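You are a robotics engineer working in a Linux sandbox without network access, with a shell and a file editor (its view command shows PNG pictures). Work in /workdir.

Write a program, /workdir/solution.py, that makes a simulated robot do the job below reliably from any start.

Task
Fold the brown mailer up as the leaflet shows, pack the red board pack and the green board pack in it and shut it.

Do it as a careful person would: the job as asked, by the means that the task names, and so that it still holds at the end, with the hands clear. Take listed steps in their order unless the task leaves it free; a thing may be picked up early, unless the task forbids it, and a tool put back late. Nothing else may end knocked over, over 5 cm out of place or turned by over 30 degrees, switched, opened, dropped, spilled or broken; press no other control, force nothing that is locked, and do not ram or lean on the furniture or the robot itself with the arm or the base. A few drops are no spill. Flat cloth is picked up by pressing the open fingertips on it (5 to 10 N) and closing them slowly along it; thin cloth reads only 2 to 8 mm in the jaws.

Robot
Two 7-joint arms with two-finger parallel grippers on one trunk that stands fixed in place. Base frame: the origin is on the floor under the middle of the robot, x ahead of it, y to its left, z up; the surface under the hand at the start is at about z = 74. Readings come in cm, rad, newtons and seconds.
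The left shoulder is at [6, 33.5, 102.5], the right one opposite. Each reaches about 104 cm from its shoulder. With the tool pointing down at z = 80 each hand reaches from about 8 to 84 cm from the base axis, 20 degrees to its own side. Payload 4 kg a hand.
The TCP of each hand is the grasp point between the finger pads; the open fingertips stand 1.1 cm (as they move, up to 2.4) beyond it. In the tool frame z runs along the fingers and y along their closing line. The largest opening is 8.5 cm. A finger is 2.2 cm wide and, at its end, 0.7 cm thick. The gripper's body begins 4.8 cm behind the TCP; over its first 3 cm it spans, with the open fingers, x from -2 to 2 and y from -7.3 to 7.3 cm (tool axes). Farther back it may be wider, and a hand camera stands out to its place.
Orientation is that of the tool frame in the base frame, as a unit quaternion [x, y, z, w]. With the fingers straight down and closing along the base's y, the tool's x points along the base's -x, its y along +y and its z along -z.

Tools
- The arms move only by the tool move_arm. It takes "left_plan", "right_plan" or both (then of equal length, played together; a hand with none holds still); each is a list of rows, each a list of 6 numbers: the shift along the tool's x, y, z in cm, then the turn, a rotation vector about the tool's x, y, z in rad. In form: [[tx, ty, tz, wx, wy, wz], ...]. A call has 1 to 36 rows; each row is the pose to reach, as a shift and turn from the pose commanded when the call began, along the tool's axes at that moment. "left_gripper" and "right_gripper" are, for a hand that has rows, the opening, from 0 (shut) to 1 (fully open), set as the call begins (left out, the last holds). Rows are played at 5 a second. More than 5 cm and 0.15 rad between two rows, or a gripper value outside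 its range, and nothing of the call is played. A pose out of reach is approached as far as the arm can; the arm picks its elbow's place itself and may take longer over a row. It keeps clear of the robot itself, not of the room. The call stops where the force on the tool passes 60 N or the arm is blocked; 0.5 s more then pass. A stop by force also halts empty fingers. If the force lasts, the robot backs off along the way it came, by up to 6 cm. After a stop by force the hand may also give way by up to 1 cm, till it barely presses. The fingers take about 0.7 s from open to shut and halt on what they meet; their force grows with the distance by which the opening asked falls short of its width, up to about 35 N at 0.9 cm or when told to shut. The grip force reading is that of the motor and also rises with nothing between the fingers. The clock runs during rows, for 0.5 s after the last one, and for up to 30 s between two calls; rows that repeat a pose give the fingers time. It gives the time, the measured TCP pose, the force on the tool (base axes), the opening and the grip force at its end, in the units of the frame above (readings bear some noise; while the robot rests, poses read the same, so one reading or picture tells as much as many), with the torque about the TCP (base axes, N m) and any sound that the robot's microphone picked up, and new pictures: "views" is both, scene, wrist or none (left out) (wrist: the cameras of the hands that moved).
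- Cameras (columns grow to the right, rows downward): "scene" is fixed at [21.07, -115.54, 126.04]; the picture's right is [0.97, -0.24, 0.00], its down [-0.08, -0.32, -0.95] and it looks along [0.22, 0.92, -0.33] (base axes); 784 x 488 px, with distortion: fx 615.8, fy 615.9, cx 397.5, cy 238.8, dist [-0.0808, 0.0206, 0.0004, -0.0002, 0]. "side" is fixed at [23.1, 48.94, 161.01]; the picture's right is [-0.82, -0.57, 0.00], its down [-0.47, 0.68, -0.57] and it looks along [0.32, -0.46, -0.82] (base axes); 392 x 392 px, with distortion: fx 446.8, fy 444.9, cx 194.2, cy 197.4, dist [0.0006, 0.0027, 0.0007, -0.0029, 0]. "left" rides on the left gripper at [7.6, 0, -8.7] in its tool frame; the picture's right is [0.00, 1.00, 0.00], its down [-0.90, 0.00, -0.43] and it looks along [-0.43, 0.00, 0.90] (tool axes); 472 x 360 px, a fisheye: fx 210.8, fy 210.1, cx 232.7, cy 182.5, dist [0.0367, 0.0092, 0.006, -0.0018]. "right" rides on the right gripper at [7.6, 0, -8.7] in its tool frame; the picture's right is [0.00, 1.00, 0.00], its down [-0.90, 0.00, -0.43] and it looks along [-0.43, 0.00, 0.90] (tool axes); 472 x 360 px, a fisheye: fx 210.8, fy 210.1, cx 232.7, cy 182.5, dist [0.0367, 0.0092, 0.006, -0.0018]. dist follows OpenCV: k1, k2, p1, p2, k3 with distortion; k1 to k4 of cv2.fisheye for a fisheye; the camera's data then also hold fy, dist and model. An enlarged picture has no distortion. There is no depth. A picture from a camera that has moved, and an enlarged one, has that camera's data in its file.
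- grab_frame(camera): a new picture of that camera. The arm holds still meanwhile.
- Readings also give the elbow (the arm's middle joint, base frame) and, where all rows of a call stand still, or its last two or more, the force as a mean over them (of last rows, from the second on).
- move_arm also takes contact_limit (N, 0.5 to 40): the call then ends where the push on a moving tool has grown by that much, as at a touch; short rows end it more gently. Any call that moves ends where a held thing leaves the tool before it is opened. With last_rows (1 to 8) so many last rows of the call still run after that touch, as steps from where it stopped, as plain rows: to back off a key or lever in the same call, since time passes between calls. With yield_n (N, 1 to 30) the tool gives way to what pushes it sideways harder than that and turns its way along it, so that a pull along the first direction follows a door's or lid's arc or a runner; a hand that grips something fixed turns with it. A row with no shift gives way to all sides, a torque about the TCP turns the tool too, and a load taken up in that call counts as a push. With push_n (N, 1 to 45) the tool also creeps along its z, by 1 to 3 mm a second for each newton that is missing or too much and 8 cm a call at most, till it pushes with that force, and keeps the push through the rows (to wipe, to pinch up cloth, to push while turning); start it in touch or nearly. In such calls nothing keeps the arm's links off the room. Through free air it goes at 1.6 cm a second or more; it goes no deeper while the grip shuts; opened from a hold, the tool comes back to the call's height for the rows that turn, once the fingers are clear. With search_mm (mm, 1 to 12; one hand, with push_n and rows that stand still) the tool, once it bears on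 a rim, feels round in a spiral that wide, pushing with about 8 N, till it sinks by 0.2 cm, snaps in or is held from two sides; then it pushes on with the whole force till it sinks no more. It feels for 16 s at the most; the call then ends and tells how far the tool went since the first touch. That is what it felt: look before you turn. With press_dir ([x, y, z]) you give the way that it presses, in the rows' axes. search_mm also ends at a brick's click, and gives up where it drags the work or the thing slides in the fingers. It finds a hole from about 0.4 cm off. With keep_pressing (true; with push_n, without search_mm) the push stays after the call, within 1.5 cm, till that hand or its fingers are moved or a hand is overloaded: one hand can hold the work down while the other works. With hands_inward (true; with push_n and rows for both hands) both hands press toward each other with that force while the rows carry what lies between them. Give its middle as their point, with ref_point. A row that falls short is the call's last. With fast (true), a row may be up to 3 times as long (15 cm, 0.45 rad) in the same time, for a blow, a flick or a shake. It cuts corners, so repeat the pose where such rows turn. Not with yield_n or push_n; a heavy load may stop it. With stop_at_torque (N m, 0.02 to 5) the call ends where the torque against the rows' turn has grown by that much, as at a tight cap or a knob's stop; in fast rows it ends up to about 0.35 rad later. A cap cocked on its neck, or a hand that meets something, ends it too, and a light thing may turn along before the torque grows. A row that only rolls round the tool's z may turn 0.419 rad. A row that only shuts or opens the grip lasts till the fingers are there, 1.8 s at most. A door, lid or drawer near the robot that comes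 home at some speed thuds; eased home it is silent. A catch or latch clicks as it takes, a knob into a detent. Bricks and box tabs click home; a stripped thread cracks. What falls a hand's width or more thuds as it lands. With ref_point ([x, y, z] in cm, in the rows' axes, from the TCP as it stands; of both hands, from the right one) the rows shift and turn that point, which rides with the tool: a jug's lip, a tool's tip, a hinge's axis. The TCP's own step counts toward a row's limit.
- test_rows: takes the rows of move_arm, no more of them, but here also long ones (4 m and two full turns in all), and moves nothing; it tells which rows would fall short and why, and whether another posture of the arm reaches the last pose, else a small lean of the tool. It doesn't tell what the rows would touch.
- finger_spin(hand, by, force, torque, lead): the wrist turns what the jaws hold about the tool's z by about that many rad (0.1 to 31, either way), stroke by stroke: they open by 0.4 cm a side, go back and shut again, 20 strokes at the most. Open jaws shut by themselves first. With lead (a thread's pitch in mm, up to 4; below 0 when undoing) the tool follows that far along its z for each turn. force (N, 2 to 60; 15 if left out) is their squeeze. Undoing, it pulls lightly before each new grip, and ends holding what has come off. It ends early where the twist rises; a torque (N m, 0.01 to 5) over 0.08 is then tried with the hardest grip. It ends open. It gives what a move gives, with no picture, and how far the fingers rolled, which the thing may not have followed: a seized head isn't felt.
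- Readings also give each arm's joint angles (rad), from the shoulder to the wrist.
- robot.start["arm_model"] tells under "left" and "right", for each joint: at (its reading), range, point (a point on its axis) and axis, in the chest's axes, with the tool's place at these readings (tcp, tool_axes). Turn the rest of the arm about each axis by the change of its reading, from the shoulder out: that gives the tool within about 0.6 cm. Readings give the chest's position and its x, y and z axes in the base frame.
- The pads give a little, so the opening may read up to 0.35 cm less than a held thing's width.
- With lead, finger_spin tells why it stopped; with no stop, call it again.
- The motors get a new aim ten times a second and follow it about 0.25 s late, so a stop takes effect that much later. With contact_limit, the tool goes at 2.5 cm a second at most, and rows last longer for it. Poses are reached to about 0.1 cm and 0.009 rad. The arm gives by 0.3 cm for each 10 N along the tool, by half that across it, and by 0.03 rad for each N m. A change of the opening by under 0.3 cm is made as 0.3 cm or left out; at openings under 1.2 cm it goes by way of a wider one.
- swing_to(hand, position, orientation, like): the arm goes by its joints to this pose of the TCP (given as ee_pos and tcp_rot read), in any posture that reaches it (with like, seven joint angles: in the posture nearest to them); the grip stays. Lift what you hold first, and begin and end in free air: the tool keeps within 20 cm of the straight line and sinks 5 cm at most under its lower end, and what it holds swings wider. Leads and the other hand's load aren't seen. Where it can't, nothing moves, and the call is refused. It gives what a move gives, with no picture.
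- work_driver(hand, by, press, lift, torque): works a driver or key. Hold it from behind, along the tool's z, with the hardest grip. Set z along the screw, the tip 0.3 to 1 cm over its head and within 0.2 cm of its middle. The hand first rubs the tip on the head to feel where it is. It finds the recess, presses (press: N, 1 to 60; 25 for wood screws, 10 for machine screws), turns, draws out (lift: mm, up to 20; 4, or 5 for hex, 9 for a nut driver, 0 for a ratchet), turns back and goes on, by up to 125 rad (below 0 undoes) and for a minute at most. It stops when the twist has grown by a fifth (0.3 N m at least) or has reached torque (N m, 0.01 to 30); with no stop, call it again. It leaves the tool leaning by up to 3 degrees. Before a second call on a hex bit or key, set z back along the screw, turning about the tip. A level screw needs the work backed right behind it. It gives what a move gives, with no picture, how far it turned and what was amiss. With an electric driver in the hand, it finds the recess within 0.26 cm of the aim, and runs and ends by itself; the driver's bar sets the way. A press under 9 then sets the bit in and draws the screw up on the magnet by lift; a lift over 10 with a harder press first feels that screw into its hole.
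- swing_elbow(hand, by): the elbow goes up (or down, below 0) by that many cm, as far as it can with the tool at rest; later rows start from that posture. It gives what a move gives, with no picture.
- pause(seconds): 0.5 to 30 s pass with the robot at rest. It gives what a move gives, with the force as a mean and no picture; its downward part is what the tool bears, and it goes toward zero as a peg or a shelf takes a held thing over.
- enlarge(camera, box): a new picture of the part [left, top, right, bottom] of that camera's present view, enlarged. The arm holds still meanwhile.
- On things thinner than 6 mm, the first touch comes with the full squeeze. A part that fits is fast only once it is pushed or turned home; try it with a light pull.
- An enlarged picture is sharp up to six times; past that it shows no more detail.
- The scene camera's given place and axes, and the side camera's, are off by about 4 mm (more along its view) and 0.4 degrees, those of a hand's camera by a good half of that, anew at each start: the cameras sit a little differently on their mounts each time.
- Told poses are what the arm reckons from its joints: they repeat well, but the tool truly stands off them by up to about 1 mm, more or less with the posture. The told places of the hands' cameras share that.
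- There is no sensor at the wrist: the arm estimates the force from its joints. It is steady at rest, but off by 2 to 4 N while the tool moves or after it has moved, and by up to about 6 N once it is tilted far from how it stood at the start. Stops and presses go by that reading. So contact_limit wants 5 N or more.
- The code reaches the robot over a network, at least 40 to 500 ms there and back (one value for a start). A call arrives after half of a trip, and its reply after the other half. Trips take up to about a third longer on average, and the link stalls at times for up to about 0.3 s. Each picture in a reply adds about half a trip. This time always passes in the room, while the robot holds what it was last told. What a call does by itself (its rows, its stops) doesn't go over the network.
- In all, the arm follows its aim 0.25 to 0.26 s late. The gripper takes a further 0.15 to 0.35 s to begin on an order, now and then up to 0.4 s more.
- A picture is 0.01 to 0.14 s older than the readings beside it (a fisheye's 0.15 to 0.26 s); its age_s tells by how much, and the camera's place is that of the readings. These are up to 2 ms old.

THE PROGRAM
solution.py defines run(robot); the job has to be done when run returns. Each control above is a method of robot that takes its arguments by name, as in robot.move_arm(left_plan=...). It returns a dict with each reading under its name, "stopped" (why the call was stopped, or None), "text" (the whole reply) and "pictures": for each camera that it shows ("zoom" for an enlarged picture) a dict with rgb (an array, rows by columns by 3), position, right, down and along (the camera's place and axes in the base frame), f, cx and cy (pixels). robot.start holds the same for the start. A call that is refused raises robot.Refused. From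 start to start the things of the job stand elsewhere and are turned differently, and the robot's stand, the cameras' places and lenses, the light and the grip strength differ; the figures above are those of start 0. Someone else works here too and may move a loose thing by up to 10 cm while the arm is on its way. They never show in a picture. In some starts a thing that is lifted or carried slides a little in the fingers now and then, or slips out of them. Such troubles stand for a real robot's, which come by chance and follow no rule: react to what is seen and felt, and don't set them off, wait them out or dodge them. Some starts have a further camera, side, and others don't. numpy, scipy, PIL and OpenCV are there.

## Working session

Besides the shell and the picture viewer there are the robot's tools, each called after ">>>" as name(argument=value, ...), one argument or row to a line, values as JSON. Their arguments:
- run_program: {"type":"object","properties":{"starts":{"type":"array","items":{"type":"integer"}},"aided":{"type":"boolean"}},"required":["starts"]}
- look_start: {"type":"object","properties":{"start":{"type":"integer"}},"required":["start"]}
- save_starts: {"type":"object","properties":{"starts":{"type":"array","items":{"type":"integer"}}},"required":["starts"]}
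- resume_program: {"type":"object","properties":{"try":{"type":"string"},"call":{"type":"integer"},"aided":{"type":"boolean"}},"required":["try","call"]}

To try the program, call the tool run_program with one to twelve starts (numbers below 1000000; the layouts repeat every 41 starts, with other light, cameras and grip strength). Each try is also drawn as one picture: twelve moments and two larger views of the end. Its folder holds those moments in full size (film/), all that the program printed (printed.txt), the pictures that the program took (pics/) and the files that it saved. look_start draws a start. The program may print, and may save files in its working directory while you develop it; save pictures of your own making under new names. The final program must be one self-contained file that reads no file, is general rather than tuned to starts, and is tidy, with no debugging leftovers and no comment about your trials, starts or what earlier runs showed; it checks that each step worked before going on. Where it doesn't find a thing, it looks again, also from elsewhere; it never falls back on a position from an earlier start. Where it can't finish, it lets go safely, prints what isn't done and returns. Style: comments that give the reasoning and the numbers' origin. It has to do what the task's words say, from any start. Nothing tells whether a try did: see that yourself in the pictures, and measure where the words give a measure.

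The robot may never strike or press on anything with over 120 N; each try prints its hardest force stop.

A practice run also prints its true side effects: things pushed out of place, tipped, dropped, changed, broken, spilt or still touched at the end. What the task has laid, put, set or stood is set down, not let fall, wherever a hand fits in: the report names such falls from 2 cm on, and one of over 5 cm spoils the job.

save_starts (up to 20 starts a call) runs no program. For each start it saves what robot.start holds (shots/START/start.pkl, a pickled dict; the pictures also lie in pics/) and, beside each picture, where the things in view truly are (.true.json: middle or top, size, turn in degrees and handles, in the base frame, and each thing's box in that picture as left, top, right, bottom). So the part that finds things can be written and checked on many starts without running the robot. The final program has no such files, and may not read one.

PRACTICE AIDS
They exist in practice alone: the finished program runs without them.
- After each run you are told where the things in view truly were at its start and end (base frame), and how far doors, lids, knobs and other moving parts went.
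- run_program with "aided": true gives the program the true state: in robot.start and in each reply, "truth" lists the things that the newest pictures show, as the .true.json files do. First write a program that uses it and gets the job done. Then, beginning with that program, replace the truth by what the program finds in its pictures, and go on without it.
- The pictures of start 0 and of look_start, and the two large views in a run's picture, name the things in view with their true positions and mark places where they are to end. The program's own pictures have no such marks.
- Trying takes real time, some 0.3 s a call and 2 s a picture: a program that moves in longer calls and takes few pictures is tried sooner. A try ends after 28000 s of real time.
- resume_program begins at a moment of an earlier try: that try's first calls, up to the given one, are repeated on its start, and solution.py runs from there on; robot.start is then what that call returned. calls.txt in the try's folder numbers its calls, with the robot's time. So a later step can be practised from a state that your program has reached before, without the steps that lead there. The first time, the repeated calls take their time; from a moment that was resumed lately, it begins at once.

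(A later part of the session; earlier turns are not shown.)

```bash
cd /workdir && ls && wc -l src/*.py && cat src/base.py
```

```text
ed.py
lg
mk.sh
pics
reg.py
runs
shots
sm
solution.py
src
st
start0
summ.py
viz.py
z.py
  207 src/base.py
   85 src/dev.py
   10 src/exp.py
   10 src/exp_whole.py
  692 src/job.py
  338 src/see.py
    1 src/state.py
 1343 total
import itertools
import re
from collections import Counter
from functools import partial

import numpy as np
import cv2
from scipy import ndimage
from scipy.spatial.transform import Rotation as Rot

HANDS = ('left', 'right')
OTHER = {'left': 'right', 'right': 'left'}
SIDE = {'left': 1, 'right': -1}
HAND_AT = {1: 'left', -1: 'right'}
MID_SPIN = {'left': -30, 'right': 30}
FULL_OPEN = 8.5
MAX_ROWS = 36
UP = np.array([0.0, 0.0, 1.0])


def unit(v):
    v = np.asarray(v, float)
    return v / np.linalg.norm(v)


def turn(axis, deg):
    return Rot.from_rotvec(unit(axis) * np.radians(deg)).as_matrix()


def sin(deg):
    return np.sin(np.radians(deg))


def cos(deg):
    return np.cos(np.radians(deg))


def wrap(deg, middle=0.0):
    return (deg - middle + 180) % 360 - 180 + middle


def bearing(v):
    return np.degrees(np.arctan2(v[1], v[0]))


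def heading(deg):
    return np.array([cos(deg), sin(deg)])


def attitude(lean, spin):
    """Tool axes. From fingers-down with the camera toward the bearing `spin`, the hand's
    body is leant along the level vector `lean`, whose length is the angle in degrees."""
    tilt = Rot.from_rotvec(np.radians([-lean[1], lean[0], 0])).as_matrix()
    return tilt @ turn(UP, spin) @ np.diag([1.0, -1.0, -1.0])


def lean_and_spin(axes, hand):
    """The inverse of attitude, with the spin counted within the range of that hand's last joint."""
    back = -axes[:, 2]
    lean = heading(bearing(back)) * np.degrees(np.arccos(np.clip(back[2], -1, 1)))
    camera = Rot.from_rotvec(np.radians([lean[1], -lean[0], 0])).apply(axes[:, 0])
    return np.append(lean, wrap(bearing(camera), MID_SPIN[hand]))


def tip_length(opening):
    """How far the fingertips stand beyond the TCP: they swing on 5.75 cm links, 1.1 cm open, 2.4 cm shut."""
    return np.sqrt(5.75**2 - (opening / 2 - 0.55)**2) - 3.3


def project(cam, pts):
    """Pixels (n, 2) of base-frame points, and which of them lie in the picture."""
    d = np.asarray(pts, float) - np.asarray(cam['position'])
    x, y, z = d @ np.asarray(cam['right']), d @ np.asarray(cam['down']), d @ np.asarray(cam['along'])
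    k = cam.get('dist')
    if cam.get('model') == 'fisheye' and k is not None:
        r = np.hypot(x, y) + 1e-9
        t = np.arctan2(r, z)
        s = t * (1 + k[0] * t**2 + k[1] * t**4 + k[2] * t**6 + k[3] * t**8) / r
        a, b, ok = x * s, y * s, t < 1.05
    else:
        ok = z > 1
        a, b = x / np.maximum(z, 1), y / np.maximum(z, 1)
        r2 = a * a + b * b
        if k is not None and len(k) == 5:
            ok = ok & (r2 < 1.0)
            g = 1 + k[0] * r2 + k[1] * r2**2 + k[4] * r2**3
            a, b = (a * g + 2 * k[2] * a * b + k[3] * (r2 + 2 * a * a),
                    b * g + k[2] * (r2 + 2 * b * b) + 2 * k[3] * a * b)
    px = np.stack([cam['cx'] + cam['f'] * a, cam['cy'] + cam.get('fy', cam['f']) * b], -1) - 0.5
    h, w = cam['rgb'].shape[:2]
    return px, ok & (px[..., 0] > 0) & (px[..., 0] < w - 1) & (px[..., 1] > 0) & (px[..., 1] < h - 1)


class Frame:
    def __init__(self, origin, yaw):
        self.origin, self.yaw, self.axes = np.array(origin, float), yaw, turn(UP, yaw)

    def at(self, local):
        return self.origin + np.asarray(local, float) @ self.axes.T

    def local(self, point):
        return (np.asarray(point, float) - self.origin) @ self.axes

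    def sub(self, origin, yaw):
        return Frame(self.at(origin), self.yaw + yaw)

    def pose(self, place, lean, spin, point=(0, 0, 2.4)):
        """The tool pose that puts `point` (tool axes; the shut fingertips if left out) at `place`."""
        axes = self.axes @ attitude(lean, spin)
        return self.at(place) - axes @ np.asarray(point, float), axes


class Arms:
    def __init__(self, robot):
        self.robot = robot
        self.last = robot.start
        self.pose = {}
        self.grip = {}
        self.clicks = 0
        self.sync()

    def measured(self, hand):
        return (np.array(self.last[hand + '_ee_pos'], float),
                Rot.from_quat(self.last[hand + '_tcp_rot']).as_matrix())

    def force(self, hand):
        return np.array(self.last[hand + '_wrist_force'], float)

    def opening(self, hand):
        return self.last[hand + '_opening']

    def joints(self, hand):
        return np.degrees(self.last[hand + '_joint angles'])

    def sync(self, hands=HANDS):
        for hand in hands:
            self.pose[hand] = self.measured(hand)

    def swing(self, hand, pose, joints):
        self.last = self.robot.swing_to(hand=hand, position=pose[0].tolist(), like=np.radians(joints).tolist(),
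                                        orientation=Rot.from_matrix(pose[1]).as_quat().tolist())
        self.sync([hand])

    def rows(self, paths, step, swing):
        rows = {h: [] for h in paths}
        now = {h: self.pose[h] for h in paths}
        for i in range(max(len(p) for p in paths.values())):
            goal = {h: p[min(i, len(p) - 1)] for h, p in paths.items()}
            ends = {h: (lean_and_spin(now[h][1], h), lean_and_spin(goal[h][1], h)) for h in paths}

            def between(h, t):
                a = ends[h][0] + t * (ends[h][1] - ends[h][0])
                return now[h][0] + t * (goal[h][0] - now[h][0]), attitude(a[:2], a[2])

            n = 1
            for h in paths:
                rate = max(Rot.from_matrix(between(h, t)[1].T @ between(h, t + 0.05)[1]).magnitude() / 0.05
                           for t in (0, 0.5, 0.95))
                n = max(n, int(np.ceil(max(np.linalg.norm(goal[h][0] - now[h][0]) / step, rate / swing))))
            for h in paths:
                rows[h] += [between(h, k / n) for k in range(1, n + 1)]
            now = goal
        return rows

    def plan(self, hand, rows):
        """The poses as move_arm takes them: shifts and turns from the pose now commanded."""
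        p0, r0 = self.pose[hand]
        return [np.append(r0.T @ (p - p0), Rot.from_matrix(r0.T @ r).as_rotvec()).tolist() for p, r in rows]

    def reached(self, paths):
        """How many of the poses, one after the other, the robot says that it can reach."""
        plans = {h + '_plan': self.plan(h, rows[:MAX_ROWS]) for h, rows in self.rows(paths, 100, 1.2).items()}
        short = re.findall(r'short: row (\d+)', self.robot.test_rows(**plans)['text'])
        good = min([MAX_ROWS] + [int(row) - 1 for row in short])
        parts = ({h: path[:k + 1] for h, path in paths.items()} for k in range(max(map(len, paths.values()))))
        return sum(max(map(len, self.rows(part, 100, 1.2).values())) <= good for part in parts)

    def move(self, paths, step=4.5, swing=0.14, grip=None, hold=0, carrying=False, **options):
        """Takes the hands through their lists of poses, in step. Returns why it ended early, or None."""
        rows = {h: r + r[-1:] * hold for h, r in self.rows(paths, step, swing).items()}
        total, i = len(next(iter(rows.values()))), 0
        while i < total:
            plans = {h: self.plan(h, rows[h][i:i + MAX_ROWS]) for h in rows}
            n = min([MAX_ROWS, total - i] + [k for plan in plans.values() for k, row in enumerate(plan)
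                                             if np.linalg.norm(row[3:]) > 2.0])
            args = {h + '_plan': plan[:n] for h, plan in plans.items()}
            if grip:
                self.grip.update(grip)
                args.update({h + '_gripper': float(np.clip(g / FULL_OPEN, 0, 1)) for h, g in grip.items()})
            self.last = self.robot.move_arm(**args, **options)
            self.clicks += self.last['text'].count('click')
            why = self.last['stopped'] or ('short' if 'as far as the arm can' in self.last['text'] else None)
            if why and 'left the tool' in why and not carrying:
                for h in HANDS:
                    rows.setdefault(h, [self.pose[h]] * total)
                self.sync()
                i = min(i + int(re.search(r'row (\d+)', why).group(1)) - 1, total - 1)
                grip = dict(self.grip)
                continue
            if why:
                self.sync(HANDS if self.last['stopped'] else rows)
                return why
            grip = None
            i += n
            for h in rows:
                self.pose[h] = rows[h][i - 1]
        return None
```

```bash
cd /workdir && cat src/see.py
```

```text
TABLE = 74.0
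FLOOR = Frame([0, 0, TABLE], 0)
CARD = 0.16
PACKS = ('red', 'green')
PACK = np.array([5.0, 6.8, 2.1])
HUES = {'mat': [(0, 0)], 'grey': [(0.27, -0.29)], 'card': [(0.44, -0.54), (0.62, -0.75)],
        'red': [(1.15, -0.2), (0.65, -0.23)], 'green': [(-0.22, -0.48), (0, -0.4)]}
CELL = 0.5
GRID = np.dstack(np.meshgrid(np.arange(10, 115, CELL), np.arange(-70, 70, CELL), indexing='ij'))


def outline(corners, spacing=0.5):
    """Evenly spaced points round a polygon."""
    corners = np.array(corners, float)
    return np.vstack([np.linspace(a, b, int(np.linalg.norm(b - a) / spacing) + 1, endpoint=False)
                      for a, b in zip(corners, np.roll(corners, -1, axis=0))])


def cut_panels():
    """Each panel of the blank: the panel it hangs on, a point of its crease, the crease's axis, its outline."""
    panels = {}

    def add(name, parent, crease, corners):
        crease = np.array([*crease, 0])
        panels[name] = parent, crease, unit(np.cross(crease, UP)), outline([(u, v, 0) for u, v in corners])

    for name, parent, v, half in (
            ('base', None, 1, [(8.84, -5.6), (8.84, 5.65)]),
            ('front', 'base', -5.6, [(8.6, -5.6), (8.6, -10.23), (1.05, -10.23), (0.7, -9.35)]),
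            ('back', 'base', 5.65, [(8.6, 5.65), (8.6, 10.3)]),
            ('lid', 'back', 10.3, [(8, 10.3), (8, 21.32)]),
            ('tuck', 'lid', 21.32, [(7.6, 21.32), (7.6, 23.45), (7.33, 24.45), (6.6, 25.18), (5.6, 25.45)])):
        add(name, parent, (0, v), half + [(-a, b) for a, b in half[::-1]])
    ear = [(8.6, 5.85), (13.4, 5.9), (13.75, 6.3), (13.75, 8.55), (11.2, 9.95), (8.6, 10.1)]
    for s in (1, -1):
        for name, parent, u, corners in (
                ('back ear', 'back', 8.6, ear),
                ('front ear', 'front', 8.6, [(a, -b) for a, b in ear]),
                ('outer', 'base', 8.84, [(8.84, -5.65), (13.53, -5.65), (13.53, 5.65), (8.84, 5.65)]),
                ('top', ('outer', s), 13.53, [(13.53, -5.65), (14.01, -5.35), (14.01, 5.35), (13.53, 5.65)]),
                ('inner', ('top', s), 14.01, [(14.01, -5.35), (18.6, -5.05), (18.6, 5.05), (14.01, 5.35)]),
                ('wing', 'lid', 8, [(8, 10.6), (9.4, 11.2), (10.7, 12.3), (11.6, 13.8), (11.9, 15.2), (11.9, 19.45),
                                    (8, 20.85)])):
            add((name, s), parent, (u * s, 0), [(a * s, b) for a, b in corners])
    return panels


PANELS = cut_panels()
EARS = list(itertools.product(('back ear', 'front ear'), (1, -1)))


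def mailer_shape(folds):
    """The panels' outlines in the mailer's own frame, with the creases at these angles (0 if left out)."""
    placed, loops = {None: (np.eye(3), CARD / 2 * UP)}, []
    for name, (parent, crease, axis, points) in PANELS.items():
        axes, origin = placed[parent]
        bent = axes @ turn(axis, folds.get(name, 0))
        placed[name] = bent, origin + (axes - bent) @ crease
        loops.append(placed[name][1] + points @ bent.T)
    return loops


def block_shape(size):
    """The outlines of the top and the four sides of a block that stands on its frame's origin."""
    foot = np.array([(-1, -1, 0), (1, -1, 0), (1, 1, 0), (-1, 1, 0)]) * size / 2
    top = foot + size[2] * UP
    return [outline(top, 0.3)] + [outline([foot[i - 1], foot[i], top[i], top[i - 1]], 0.3) for i in range(4)]


class View:
    """A picture with each pixel sorted by its hue."""

    def __init__(self, name, cam, mat=(-0.27, 0.27, 160)):
        self.name, self.cam = name, cam
        self.rgb = cv2.GaussianBlur(cam['rgb'].astype(np.float32), (0, 0), 0.7) + 4
        hue = np.log(self.rgb[..., [0, 2]] / self.rgb[..., 1:2])
        light = self.rgb.max(axis=2)
        blue = (hue[..., 1] - hue[..., 0] > 0.35) & (hue[..., 1] > 0.05) & (light > 60)
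        self.mat = np.median(np.dstack([hue, light])[blue], axis=0) if blue.sum() > 3000 else mat
        off = np.stack([np.linalg.norm(hue[:, :, None] - self.mat[:2] - shades, axis=3).min(axis=2)
                        for shades in HUES.values()])
        self.kind = np.where(light > 0.22 * self.mat[2], off.argmin(axis=0), -1)
        self.kind[(self.kind == 1) & (light < 0.6 * self.mat[2])] = -1
        self.signs = {}

    def sign(self, colour):
        """+1 where that colour is, below 0 where another is, 0 where it is too dark to tell (the hands)."""
        if colour not in self.signs:
            values = np.array([-1, -0.5, -1, 0, 0, 0], np.float32)
            values[list(HUES).index(colour)] = 1
            sign = values[self.kind]
            if colour in ('red', 'green'):
                rim = (sign > 0) & (cv2.blur((sign > 0).astype(np.float32), (5, 5)) > 0.18)
                count, group = cv2.connectedComponents(cv2.dilate(rim.astype(np.uint8), np.ones((15, 15))))
                for k in range(1, count):
                    cv2.fillConvexPoly(sign, cv2.convexHull(np.argwhere((rim & (group == k)).T)), 1)
            self.signs[colour] = sign
        return self.signs[colour]

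    def at(self, colour, points):
        px, ok = project(self.cam, points)
        px = np.where(ok[..., None], px, 0).round().astype(int)
        return np.where(ok, self.sign(colour)[px[..., 1], px[..., 0]], 0)

    def cover(self, loops, cam=None):
        """The pixels that these outlines (base frame) would fill."""
        mask = np.zeros(self.kind.shape, np.uint8)
        for loop in loops:
            cv2.fillPoly(mask, [np.clip(project(cam or self.cam, loop)[0] * 16, -1e5, 1e5).astype(np.int32)], 1, shift=4)
        return mask

    def edges(self, colour, loops, cam, reach):
        """Where the picture shows the edge of that colour near the silhouette of the outlines:
        which of their points, their outward normals, how many pixels off, and whether an edge was there."""
        px, ok = project(cam, np.vstack(loops))
        parts = np.split(px, np.cumsum([len(loop) for loop in loops])[:-1])
        along = np.vstack([np.roll(p, -1, axis=0) - np.roll(p, 1, axis=0) for p in parts])
        normal = along[:, ::-1] * [1, -1] / (np.linalg.norm(along, axis=1, keepdims=True) + 1e-9)

        def sample(image, steps):
            at = (px[:, None] + normal[:, None] * np.array(steps)[:, None]).astype(np.float32)
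            return cv2.remap(image, at[..., 0], at[..., 1], cv2.INTER_LINEAR)

        filled = sample(self.cover(loops, cam), [-4, -1.7, 1.7, 4]).astype(int)
        way = filled[:, :2].sum(axis=1) - filled[:, 2:].sum(axis=1)
        lit = sample(abs(self.sign(colour)), [-3, 3]).min(axis=1) > 0.25
        which = np.flatnonzero(ok & lit & (abs(way) == 2))
        if not len(which):
            return which, normal[which], np.zeros(0), np.zeros(0, bool)
        px, normal = px[which], normal[which] * np.sign(way[which])[:, None]
        steps = np.arange(-reach - 3, reach + 4)
        sign, rgb = sample(self.sign(colour), steps), sample(self.rgb, steps)
        contrast = sign[:, :-6] + sign[:, 1:-5] + sign[:, 2:-4] - sign[:, 4:-2] - sign[:, 5:-1] - sign[:, 6:]
        best = (contrast - 0.08 * abs(steps[3:-3])).argmax(axis=1)
        row = np.arange(len(px))
        near = rgb[row[:, None], best[:, None] + np.arange(7)]
        span = near[:, :1] - near[:, 6:]
        share = np.clip(((near - near[:, 6:]) * span).sum(axis=2) / ((span**2).sum(axis=2) + 1), 0, 1)
        return which, normal, steps[best] + share.sum(axis=1) - 0.5, contrast[row, best] > 3.6


def search(views, colour, loops, yaws, within):
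    """The frame on the table in which these outlines are best covered by that colour in all the views."""
    inner = np.vstack([loop.mean(axis=0) + t * (loop - loop.mean(axis=0)) for loop in loops
                       for t in np.linspace(0.05, 0.98, 16)])
    level = 2 * np.round(inner[:, 2] / 2)
    maps = {}
    for z in np.unique(level):
        points = np.dstack([GRID, np.full(GRID.shape[:2], TABLE + z)])
        signs = np.array([v.at(colour, points) for v in views])
        bare = np.any([v.at('mat', points) > 0 for v in views], axis=0)
        mean = signs.sum(axis=0) / np.maximum((signs != 0).sum(axis=0), 1.5)
        maps[z] = (mean + 0.4 * (signs > 0).any(axis=0) - bare).astype(np.float32)
    half = int(np.linalg.norm(inner[:, :2], axis=1).max() / CELL) + 2
    best = -np.inf, None
    for yaw in yaws:
        cells = np.round(inner[:, :2] @ turn(UP, yaw)[:2, :2].T / CELL).astype(int) + half
        score, count = 0, 0
        for z in maps:
            stencil = np.zeros((2 * half + 1,) * 2, np.float32)
            stencil[tuple(cells[level == z].T)] = 1
            score, count = score + cv2.filter2D(maps[z], -1, stencil), count + stencil.sum()
        score = np.where(within, cv2.GaussianBlur(score / count, (0, 0), 1), -9)
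        if score.max() > best[0]:
            best = score.max(), Frame([*GRID.reshape(-1, 2)[score.argmax()], TABLE], yaw)
    return best[1]


def fit(views, colour, outlines, start, leeway, camera=lambda p, view: view.cam, reaches=(10, 8, 6, 4, 3, 3)):
    """Adjusts the numbers p till outlines(p) lie on the edges in the views. Returns them and the share of the
    silhouette that then has an edge on it."""
    start, leeway = np.array(start, float), np.array(leeway, float)
    p, swell = start.copy(), 0.0
    for reach in reaches:
        loops = outlines(p)
        tried = [p] + list(p + 0.01 * np.diag(leeway))
        moved = [np.vstack(outlines(q)) for q in tried]
        slopes, misses, seen = [], [], []
        for view in views:
            which, normal, miss, found = view.edges(colour, loops, camera(p, view), reach)
            out = np.array([(project(camera(q, view), m[which])[0] * normal).sum(axis=1) for q, m in zip(tried, moved)])
            slopes.append(np.column_stack([(out[1:] - out[0]).T / 0.01, np.full(len(which), 0.3)]))
            misses.append(miss - swell)
            seen.append(found)
        slopes, misses, seen = np.vstack(slopes), np.hstack(misses), np.hstack(seen)
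        step = np.zeros(len(p) + 1)
        for _ in range(4):
            weight = 0.3 * seen / (1 + ((misses - slopes @ step) / (0.05 * reach**2 + 0.2))**2)
            step = np.linalg.solve((slopes.T * weight) @ slopes + np.eye(len(step)),
                                   slopes.T @ (weight * misses) - np.append((p - start) / leeway, swell / 0.3))
        p, swell = p + step[:-1] * leeway, swell + 0.3 * step[-1]
    return p, (seen & (abs(misses - slopes @ step) < 2)).sum() / max(len(seen), 30)


def placed(loops, p):
    """Outlines set on the table at x, y and yaw, the first three of p."""
    frame = Frame([p[0], p[1], TABLE], p[2])
    return [frame.at(loop) for loop in loops]


def footprint(loops):
    """The cells of GRID under these outlines."""
    mask = np.zeros(GRID.shape[:2], np.uint8)
    for loop in loops:
        cv2.fillPoly(mask, [np.round((loop[:, :2] - GRID[0, 0]) / CELL).astype(np.int32)[:, ::-1]], 1)
    return mask


def remounted(cam, error):
    """The camera shifted (cm) and turned (degrees) along its own axes."""
    axes = np.column_stack([cam['right'], cam['down'], cam['along']])
    right, down, along = (axes @ Rot.from_rotvec(np.radians(error[3:])).as_matrix()).T
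    return dict(cam, position=cam['position'] + axes @ error[:3], right=right, down=down, along=along)


def match_mailer(views, frame, folds):
    """From this guess on, the mailer's frame and crease angles that suit the views, led by how well they do."""
    shape = mailer_shape(folds)
    p = fit(views, 'card', lambda p: placed(shape, p), [*frame.origin[:2], frame.yaw], [2, 2, 6], reaches=(16, 12, 8, 5))[0]
    folds = dict(folds)
    creases = [name for name in PANELS if name != 'base' and name not in EARS]

    def overlap(change):
        name, angle = change
        loops = placed(mailer_shape({**folds, name: angle}), p)
        return sum((view.cover(loops) * view.sign('card')).sum() for view in views) - 1.5 * abs(angle - folds[name])

    for _ in range(5):
        name, angle = max(itertools.product(creases, range(0, 101, 15)), key=overlap)
        if overlap((name, angle)) < overlap((name, folds[name])) + 20:
            break
        folds[name] = angle
    p, quality = fit(views, 'card', lambda p: placed(mailer_shape({**folds, **dict(zip(creases, p[3:]))}), p),
                     [*p, *(folds[name] for name in creases)],
                     [1, 1, 3] + [1 if abs(folds[name]) < 5 else 4 for name in creases], reaches=(8, 6, 4, 3, 3))
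    folds.update(zip(creases, p[3:]))
    for ear in EARS:
        if folds[PANELS[ear][0]] > 60 and folds['outer', ear[1]] < 60:
            folds[ear] = ear_angle(next(view for view in views if SIDE[view.name] != ear[1]), p, folds, ear)
    return quality, Frame([p[0], p[1], TABLE], p[2]), folds


def ear_angle(view, p, folds, ear):
    """An ear stands in front of other card, so it shows only by its shade: it is darker than what lies flat."""
    def cover(names, angle):
        loops = dict(zip(PANELS, placed(mailer_shape({**folds, ear: angle}), p)))
        return (view.cover([loops[name] for name in names]) > 0) & (view.sign('card') > 0)

    light = view.rgb[..., 0] / np.percentile(view.rgb[cover(PANELS, 0), 0], 90)
    shade = np.clip(0.68 - light, -0.15, 0.15) * ~cover(('front', 'back', 'lid', ('wing', ear[1])), 0)
    return max(range(-12, 101, 4), key=lambda angle: shade[cover([ear], angle)].sum())


class Bench:
    """What the pictures have shown of the table and the things on it."""

    def __init__(self, robot):
        self.robot = robot
        self.mounts = {hand: np.zeros(6) for hand in HANDS}
        self.box, self.folds, self.packs = None, dict.fromkeys(PANELS, 0.0), {}
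        self.free = self.heights = self.edge = self.foot = None

    def view(self, hand):
        return View(hand, remounted(self.robot.grab_frame(camera=hand)['pictures'][hand], self.mounts[hand]))

    def calibrate(self, views):
        flat = mailer_shape({})
        rough = search(views, 'card', flat, range(0, 360, 4), True)

        def camera(p, view):
            return remounted(view.cam, p[3:].reshape(2, 6)[HANDS.index(view.name)])

        p, quality = fit(views, 'card', lambda p: placed(flat, p), [*rough.origin[:2], rough.yaw] + [0] * 12,
                         [2, 2, 10] + [0.25] * 12, camera)
        self.robot.log('calibrate', p.round(2).tolist(), quality)
        if quality < 0.75:
            return False
        self.box = Frame([p[0], p[1], TABLE], p[2])
        self.mounts = {hand: self.mounts[hand] + error for hand, error in zip(HANDS, p[3:].reshape(2, 6))}
        return True

    def map_table(self, views):
        points = np.dstack([GRID, np.full(GRID.shape[:2], TABLE)])
        blank = footprint([self.box.at(loop) for loop in mailer_shape({})])
        bare = np.sum([view.at('mat', points) > 0 for view in views], axis=0)
        mat = cv2.morphologyEx((bare > 0).astype(np.uint8), cv2.MORPH_OPEN, np.ones((5, 5)))
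        parts = cv2.connectedComponents(cv2.morphologyEx(mat | blank, cv2.MORPH_CLOSE, np.ones((5, 5))))[1]
        table = (parts == np.median(parts[blank > 0])).astype(np.uint8)
        self.free = cv2.morphologyEx(table, cv2.MORPH_CLOSE, np.ones((21, 21)), borderValue=0) > 0
        x = GRID[:, :1, 0]
        self.edge = np.percentile(np.where(table & mat, x, 99).min(axis=0)[table.any(axis=0)], 40)
        far = np.where(~self.free & (x > self.edge + 15), x, 999).min(axis=0)
        spanned = ndimage.binary_erosion(far > self.edge + 25, iterations=4)
        self.foot = np.percentile(far[spanned], 5)
        off = ndimage.distance_transform_edt(~self.free) * CELL
        self.heights = np.where(spanned, np.clip(1.4 * (x - far), 0, 27), np.minimum(1.4 * off, 10) * (x > self.edge))

    def room(self, balls, taken=None):
        """How far the balls stay from what stands round the mat, from the raised card and from the other packs."""
        tops = np.dstack([GRID, TABLE + self.heights])[::3, ::3].reshape(-1, 3)
        tops = np.vstack([tops, self.box.at(np.vstack(mailer_shape(self.folds)))]
                         + [pack.at(block_shape(PACK)[0]) for colour, pack in self.packs.items() if colour != taken])
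        tops = tops[tops[:, 2] > TABLE + 0.8]
        level = np.linalg.norm(balls[:, None, :2] - tops[:, :2], axis=2)
        return (np.hypot(level, np.maximum(balls[:, 2:3] - tops[:, 2], 0)) - balls[:, 3:]).min()

    def find_box(self, views, hoped):
        guesses = [{**self.folds, **hoped}, self.folds][:1 + bool(hoped)]
        found = [match_mailer(views, self.box, folds) for folds in guesses]
        if max(match[0] for match in found) < 0.75:
            found += [match_mailer(views, search(views, 'card', mailer_shape(folds), range(0, 360, 5), self.free), folds)
                      for folds in guesses]
        quality, box, folds = max(found, key=lambda match: match[0] + 0.03 * (match is found[0]))
        self.quality = quality
        if quality > 0.65:
            self.box = box
            self.folds.update(folds)
        return quality > 0.65

    def box_has_moved(self, view):
        shape, was = mailer_shape(self.folds), [*self.box.origin[:2], self.box.yaw]
        p, quality = fit([view], 'card', lambda p: placed(shape, p), was, [1, 1, 3], reaches=(12, 8, 5, 4))
        self.robot.log('confirm', (p - was).round(2).tolist(), round(quality, 2))
        return quality < 0.4 or np.linalg.norm((p - was) * [1, 1, 0.25]) > 1.6

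    def find_pack(self, views, colour, unless_within=0.0):
        block = block_shape(PACK)
        rough = search(views, colour, block, range(0, 180, 15), ndimage.binary_dilation(self.free, iterations=6))
        p, quality = max((fit(views, colour, lambda p: placed(block, p), [*rough.origin[:2], rough.yaw + off], [2, 2, 15])
                          for off in (0, 45, 90, 135)), key=lambda found: found[1])
        quality *= max((view.at(colour, placed(block, p)[0]) != 0).mean() for view in views) > 0.75
        self.robot.log('pack', colour, p.round(2).tolist(), round(quality, 2))
        was = self.packs.get(colour, FLOOR)
        if quality > 0.55 and np.linalg.norm(p[:2] - was.origin[:2]) >= unless_within:
            self.packs[colour] = Frame([p[0], p[1], TABLE], wrap(2 * p[2], 2 * was.yaw) / 2)
        return quality > 0.55
```

```bash
cd /workdir && sed -n 1,360p src/job.py
```

```text
PIVOT = np.array([0, 5.5, 0])
REACH = 71.5
TRIES = 5
SLACK = 13
PACK_LEAN = 15
PACKING_GRASPS = ((90, PACK_LEAN), (-90, PACK_LEAN))
HAND_BALLS = np.array([[0, 0.4, 1, 1.2], [0, -0.4, 1, 1.2], [0, 3, -5, 3], [0, -3, -5, 3], [0, 0, -10, 4.8],
                       [0, 0, -16, 4.8], [0, 0, -23, 5], [0, 0, -31, 6.5], [7.6, 0, -8.7, 2.6], [6, 0, -17, 4.5],
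                       [-4.8, 0, -10, 2.8]])


LOOKOUTS = [{hand: FLOOR.pose([x, 22 * s, 28], [0, 0], spin * s) for hand, s in SIDE.items()}
            for x, spin in ((48, 90), (56, -20), (42, -160))]
POSTURE = np.array([10, 18, 0, 90, 0, 72, -40])


class Trouble(Exception):
    pass


def arm_shape(hand, pose, opening=0):
    """Balls (x, y, z, radius) round the hand and forearm."""
    p, axes = pose
    balls = HAND_BALLS.copy()
    balls[:4, 1] += opening * np.array([0.5, -0.5, 0.15, -0.15])
    wrist = p - 31 * axes[:, 2]
    span = np.linalg.norm(wrist - shoulder(hand))
    along = (wrist - shoulder(hand)) / span
    a = min((42.1**2 - 31.4**2 + span**2) / (2 * span), 42.1)
    elbow = shoulder(hand) + a * along + np.sqrt(42.1**2 - a * a) * unit(UP - along * along[2])
    forearm = [np.append(wrist + t * (elbow - wrist), 5.5 + t) for t in (0.25, 0.5, 0.75, 1)]
    return np.vstack([np.column_stack([p + balls[:, :3] @ axes.T, balls[:, 3]]), forearm])


def shoulder(hand):
    return np.array([6, 33.5 * SIDE[hand], 102.5])


def ease(hand, pose):
    """How far the pose lies within the arm's range, in cm; 10 degrees of the last joint count as one."""
    arm = pose[0] - 31 * pose[1][:, 2] - shoulder(hand)
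    spin = lean_and_spin(pose[1], hand)[2]
    return min(REACH - np.linalg.norm(arm), np.linalg.norm(arm) - 24.5, (170 - max(abs(spin - bearing(arm)), abs(spin - MID_SPIN[hand]))) / 10)


def clearance(a, b):
    return (np.linalg.norm(a[:, None, :3] - b[None, :, :3], axis=2) - a[:, None, 3] - b[None, :, 3]).min()


def raised(pose, by):
    return pose[0] + by * UP, pose[1]


def backed(pose, by):
    return pose[0] - by * pose[1][:, 2], pose[1]


class Job:
    def __init__(self, robot):
        self.robot = robot
        self.arms = Arms(robot)
        self.bench = Bench(robot)
        self.holder = self.doubted = None
        self.tries = Counter()

    @property
    def box(self):
        return self.bench.box

    def view_from(self, poses):
        self.travel(poses, 22, grip=dict.fromkeys(HANDS, FULL_OPEN))
        return [self.bench.view(hand) for hand in HANDS]

    def settle(self):
        for hand in sorted(HANDS, key=lambda h: abs(self.arms.pose[h][0][1])):
            if abs(self.arms.joints(hand) - POSTURE)[:6].max() > 50:
                now = self.arms.pose[hand]
                self.arms.move({hand: [raised(now, max(0, TABLE + 30 - now[0][2]))]})
                self.arms.swing(hand, raised(self.rest(hand), 8), POSTURE)

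    def survey(self):
        for hand in sorted(HANDS, key=lambda h: abs(self.arms.pose[h][0][1])):
            self.arms.swing(hand, raised(self.rest(hand), 8), POSTURE)
        for _ in range(3):
            views = [view for poses in LOOKOUTS for view in self.view_from(poses)]
            if self.bench.calibrate(views):
                self.bench.map_table(views)
                if all(self.bench.find_pack(views, colour) for colour in PACKS):
                    return self.travel({h: self.rest(h) for h in HANDS}, 20)
        raise Trouble('the blank or a pack is not found')

    def look(self, hoped, wanted):
        bench = self.bench
        x, y = min(self.box.origin[0] + 5, 60), self.box.origin[1] / 2
        self.arms.move({h: [raised(now, max(0, TABLE + 11 - now[0][2])),
                            FLOOR.pose([np.clip(now[0][0], 32, 60), y + 23 * SIDE[h], 22], [0, 0], 30 * SIDE[h])]
                        for h, now in self.arms.pose.items()})
        self.settle()
        views = self.view_from({h: FLOOR.pose([x, y + 8.6 * s, 23], 15 * heading(55 * s), 55 * s) for h, s in SIDE.items()})
        missing = [] if bench.find_box(views, hoped) else ['mailer']
        missing += [c for c in PACKS if not bench.find_pack(views, c, 0 if c == wanted else 2) and c == wanted]
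        for poses in LOOKOUTS:
            if missing:
                views += self.view_from(poses)
                missing = [thing for thing in missing
                           if not (bench.find_pack(views, thing) if thing in PACKS else bench.find_box(views, hoped))]
        self.robot.check(bench)
        self.travel({h: self.rest(h) for h in HANDS}, 20)
        if missing:
            raise Trouble('not found again: ' + ', '.join(missing))

    def confirm(self, hand):
        self.holder = hand
        doubted, self.doubted = self.doubted, None
        if doubted and np.linalg.norm(doubted.origin - self.box.origin) < 1:
            return
        if self.bench.box_has_moved(self.bench.view(hand)):
            self.doubted = self.box
            raise Trouble('the mailer is not where it was')

    def go(self, hand, *poses, grip=None, **options):
        self.go_both({hand: poses}, grip=None if grip is None else {hand: grip}, **options)

    def go_both(self, paths, **options):
        why = self.arms.move(paths, **options)
        if why:
            raise Trouble(why)

    def travel(self, goals, over, grip=None):
        """Free-air moves: up to the height `over`, across, and down to the goals."""
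        paths = {}
        for hand, goal in goals.items():
            now = self.arms.pose[hand]
            paths[hand] = [raised(p, max(0, TABLE + over + 2.4 - p[0][2])) for p in (now, goal)] + [goal]
        self.go_both(paths, grip=grip, hold=1)
        self.arms.sync(goals)

    def rest(self, hand, out=26):
        return FLOOR.pose([50, out * SIDE[hand], 20], [0, 0], 30 * SIDE[hand])

    def hold_pose(self, frame, place, lean, spin):
        """Shut fingers with their lowest corner on the card at `place`."""
        axes = attitude(lean, spin)
        low = [-1.1 * np.sign(axes[2, 0]), -0.35 * np.sign(axes[2, 1]), 2.4]
        return frame.pose([place[0], place[1], CARD], lean, spin, low)

    def press(self, hand, pose, force=20):
        self.confirm(hand)
        self.go(hand, raised(pose, 0.3), raised(pose, -0.3), step=0.7)
        for _ in range(3):
            missing = force - self.arms.force(hand)[2]
            if abs(missing) < 4:
                return
            self.go(hand, raised(self.arms.pose[hand], -missing / 18), step=0.5)
        raise Trouble('no hold on the card')

    def flick(self, hand, crease, width, spin, aside=0, stay=False):
        """crease: frame on the crease with x toward the free edge."""
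        corner = [-1.1 * cos(spin), 0, 2.4]

        def tip(x, z):
            return crease.pose([x, 0, z], [-1, aside], spin, corner)

        def push():
            return (self.arms.force(hand) - idle) @ crease.axes[:, 0]

        for attempt in range(4):
            self.go(hand, tip(width + 0.8, 0.6))
            idle = self.arms.force(hand)
            self.go(hand, tip(width + 0.8, -0.25), step=0.5)
            p, axes = self.arms.measured(hand)
            floor = max(crease.local(p + axes @ corner)[2], -0.15)
            r = width - 0.5
            self.go(hand, tip(width + 0.3, floor - 0.12), tip(r, floor - 0.12), step=0.5)
            for _ in range(3):
                if push() > 8:
                    break
                r -= min(0.3, (10.5 - push()) / 22)
                self.go(hand, tip(r, floor - 0.12))
            arc = [tip(r * cos(a), floor - 0.08 + (r - a / 300) * sin(a)) for a in (3, 7, 12, 18, 25, 32, 40, 48, 56)]
            self.go(hand, *arc[:5])
            held = push() > 3.5
            self.go(hand, *arc[5:])
            if held and stay:
                return
            self.go(hand, tip(width - 0.8, 3.6), tip(width + 0.8, 2.5))
            if held:
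                return
        raise Trouble('a flap does not come off the table')

    def grip_flap(self, hand, crease, spin):
        gap = 4.0
        lower = [0, gap / 2 * sin(spin), tip_length(gap)]

        def scoop(x, z, lean):
            return crease.pose([x, 0, z], [lean, 0], spin, lower)

        self.go(hand, scoop(7.4, 4, 30), grip=gap)
        self.go(hand, scoop(6, 1.5, 34), scoop(5.2, 0.25, 34), step=1.5)
        self.go(hand, scoop(3.9, 0.25, 34), scoop(3, 0.3, 30), step=0.8)
        self.go(hand, scoop(2.6, 0.3, 24), grip=1.2, hold=2)

    def workplace(self):
        """The least and the most that the base's middle may lie ahead."""
        near = max(46, self.bench.edge + 8.6)
        return near, max(near + 1.6, min(55.3, self.bench.edge + 23.7, self.bench.foot - 17))

    def at_workplace(self):
        x, y, _ = self.box.origin
        near, far = self.workplace()
        slack = self.bench.folds['front'] > 60
        return near - 0.3 * slack < x < far + 0.5 * slack and abs(y) < 2.5 + slack and abs(wrap(self.box.yaw - 90)) < 4 + 3 * slack

    def turning_path(self):
        """The blank's frames on its way to the workplace."""
        box = self.box
        swing = wrap(90 - box.yaw)
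        yaws = box.yaw + np.linspace(0, swing, int(abs(swing) / 7) + 2)
        near, far = self.workplace()
        ahead = np.clip(50, near + 0.9, far - 0.9) - PIVOT[1]
        spots = [[max(ahead, self.bench.edge + 4 + 11 * abs(cos(yaw))), 0, TABLE] for yaw in yaws]
        first = box.at(PIVOT)
        drawn = [min(first[0], spots[0][0]), first[1], TABLE]
        slide = [*np.linspace(first, drawn, 4, endpoint=False), *np.linspace(drawn, spots[0], 6, endpoint=False)]
        return [Frame(*stop).sub(-PIVOT, 0) for stop in [(spot, box.yaw) for spot in slide] + list(zip(spots, yaws))]

    def turning_options(self, crease, frames, hand):
        holder, box = OTHER[hand], self.box
        holds = []
        for toward, lean, off in itertools.product(range(90, 271, 15), (25, 35), range(-70, 71, 35)):
            hold = self.hold_pose(crease, [-4.3, 0], lean * heading(toward), toward + off)
            shape = arm_shape(holder, hold)[4:]
            holds.append((min(ease(holder, hold), self.bench.room(shape), 4), shape, lean, hold))
        for spin, grip_spin in itertools.product((0, 180), (90, -90)):
            work, scoop = crease.pose([5, 0, 0], [0, 0], spin), crease.pose([7, 0, 2], [34, 0], grip_spin)
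            p, axes = crease.pose([0.75, 0, 2.3], [22, 0], grip_spin)
            carried = [(frame.at(box.local(p)), frame.axes @ box.axes.T @ axes) for frame in frames]
            path = list(itertools.takewhile(lambda pose: ease(hand, pose) > 0, carried))
            own = min(ease(hand, work), ease(hand, scoop), 3)
            if path and own > -1 and abs(lean_and_spin(work[1], hand) - lean_and_spin(scoop[1], hand))[2] < 120:
                balls = np.vstack([arm_shape(hand, work), arm_shape(hand, raised(work, 4)), arm_shape(hand, path[0], 4)])
                rated = sorted(((min(free, clearance(balls, shape)) - 0.02 * lean, hold)
                                for free, shape, lean, hold in holds), key=lambda option: -option[0])
                yield ((rated[0][0] > -0.2, len(path) // 3, rated[0][0] + own), hand, spin, grip_spin,
                       [raised(work, 4), work, scoop], path, [hold for _, hold in rated[:10:3]])

    def plan_turn(self, crease, frames):
        options = [option for hand in HANDS for option in self.turning_options(crease, frames, hand)]
        for score, hand, spin, grip_spin, approach, path, holds in sorted(options, key=lambda o: o[0], reverse=True):
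            stops = [*range(0, len(path) - 1, 3), len(path) - 1]
            reached = self.arms.reached({hand: approach + [path[k] for k in stops]}) - len(approach)
            self.robot.log('PLAN', np.round(score, 1), len(path), len(frames), hand, spin, grip_spin, reached, len(stops))
            for hold in holds if reached > len(stops) / 2 else []:
                if self.arms.reached({hand: approach, OTHER[hand]: [raised(hold, 4), hold]}) == len(approach):
                    return hand, spin, grip_spin, hold, path[:stops[reached - 1] + 1]
                self.robot.log('PLAN hold fails')
        raise Trouble('the blank is out of reach')

    def turn_blank(self):
        box, bench = self.box, self.bench
        side = self.handle_side()
        crease = max((box.sub([14.01 * side, v, 0], 90 - 90 * side) for v in (0, 3, -3)),
                     key=lambda crease: min(abs(crease.at([5, 0, 0])[0] - bench.edge), 1.2))
        frames = self.turning_path()
        self.travel({h: self.rest(h, 40) for h in HANDS}, 20)
        hand, spin, grip_spin, hold, path = self.plan_turn(crease, frames)
        holder = OTHER[hand]
        self.travel({holder: raised(hold, 1.5), hand: crease.pose([6.5, 0, 4], [0, 0], spin)}, 4,
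                    grip={hand: 0, holder: 0})
        self.press(holder, hold)
        if not self.flap_is_up(side):
            self.flick(hand, crease, 4.54, spin)
        self.grip_flap(hand, crease, grip_spin)
        self.go(hand, path[0], step=0.8)
        self.pinch(hand)
        self.go(holder, raised(hold, 2), raised(hold, 10), self.rest(holder, 46))
        self.go(hand, *path, step=2.5, carrying=True)
        self.go(hand, path[-1], grip=3.5, hold=2)
        self.go(hand, backed(path[-1], 5))
        bench.box = frames[len(path) - 1]

    def slide_back(self):
        s = 1 if self.box.origin[1] > 0 else -1
        hand = HAND_AT[s]
        frames = self.turning_path()
        path = [frame.pose([3.5 * s, -5.7, 2.7], [0, 8], 90 - 90 * s) for frame in frames]
        self.travel({hand: raised(path[0], 4)}, 8, grip={hand: 2.6})
        self.confirm(hand)
        self.go(hand, path[0], step=1.5)
        self.pinch(hand)
        self.go(hand, *path, step=2, carrying=True)
        self.let_wall_go(hand, path[-1])
        self.bench.box = frames[-1]

    def handle_side(self):
        return max((1, -1), key=lambda s: (self.flap_is_up(s), -s * cos(self.box.yaw)))

    def flap_is_up(self, s):
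        return self.bench.folds['top', s] + self.bench.folds['inner', s] > 16

    def pinch(self, hand):
        self.go(hand, self.arms.pose[hand], grip=0, hold=3)
        if not 0.08 < self.arms.opening(hand) < 0.45:
            raise Trouble('the card is not between the fingers')

    def front_wall(self):
        box = self.box
        hand = 'left' if box.origin[1] > 0 else 'right'
        holder, s = OTHER[hand], SIDE[hand]
        crease = box.sub([2.6 * s, -5.6, 0], -90)
        hold = self.hold_pose(box, [2 * s, 4.5], [-18 * s, 22], 90 + 90 * s)
        self.travel({holder: raised(hold, 1.5), hand: crease.pose([6.6, 0, 2], [0, 0], 0)}, 8,
                    grip={hand: 0, holder: 0})
        self.press(holder, hold)
        if self.bench.folds['front'] < 20:
            self.flick(hand, crease, 4.63, 0)

        def tip(x, z):
            return crease.pose([x, 0, z], [0, 0], 0, [-1.1, 0, 2.4])

        self.go(hand, tip(5.3, 0.2), tip(4.35, 0.2), *[tip(4.4 * cos(a), 4.4 * sin(a) - 0.8) for a in (20, 30, 40, 50)],
                tip(1.5, 2.9), *[tip(3.5 * cos(a) + 0.08, 3.5 * sin(a) + 0.1) for a in (90, 105, 120, 133, 145, 156)], step=1)
        self.robot.pause(seconds=6)
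        self.go(hand, tip(-2.6, 2.4), tip(-1.2, 3.4), tip(1.5, 3.8), tip(2, 7), step=1.5)

    def back_wall(self):
        box = self.box
        s = -1 if self.flap_is_up(1) else 1
        holder = HAND_AT[s]
        hand = OTHER[holder]
        crease = box.sub([4.3 * s, 5.65, 0], 90)
        hold = self.hold_pose(box, [13 * s, -1.5], [35 * s, 0], 90 - 90 * s)
        spin = 90 * SIDE[hand]
        back = [0, -0.7 * sin(spin), 2.3]

        def tip(x, z, lean, across=0):
            return crease.pose([x, across * s, z], [lean, 0], spin, back)

        def under(a, lean, deep=2):
            r = 20.0 - a / 75
            return tip(r * cos(a) - deep * sin(lean), r * sin(a) - deep * cos(lean), lean, 7.5)

        self.travel({holder: raised(hold, 1.5), hand: tip(20.6, 2, 28, 7.5)}, 8, grip={hand: 0, holder: 0})
        self.press(holder, hold)
        self.go(hand, tip(20.4, -1.3, 28, 7.5), under(0, 28, 1.5), step=1.5)
        self.go(hand, under(5, 29, 1.5), under(10, 30, 1.5), under(20, 31, 1.7), under(30, 34), step=2)
        self.go(hand, under(40, 39), under(50, 45), under(60, 52), under(66, 57), step=2)
        self.go(hand, tip(4.6, 9, 57), tip(1.2, 3.5, 57), step=2)
        self.go(hand, *[tip(3.3 * cos(a) + 0.08, 3.3 * sin(a) + 0.1, lean)
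                        for a, lean in ((90, 50), (105, 42), (120, 35), (133, 28), (145, 22), (158, 18))])
        self.robot.pause(seconds=6)
        self.go(hand, tip(-2.3, 2.4, 28), tip(-1.2, 3.3, 40), tip(1, 3.3, 55), tip(5, 4, 55), step=1.5)
        self.go_both({hand: [tip(11, 8, 35)], holder: [raised(hold, 1), backed(raised(hold, 1), 8)]})

    def hold_base(self, s):
        """The hand of the other side presses the base down, so that side s can be worked on."""
        holder = HAND_AT[-s]
        return holder, self.hold_pose(self.box, [-4.2 * s, -0.8], [-22 * s, -7], 90 + 90 * s)
```

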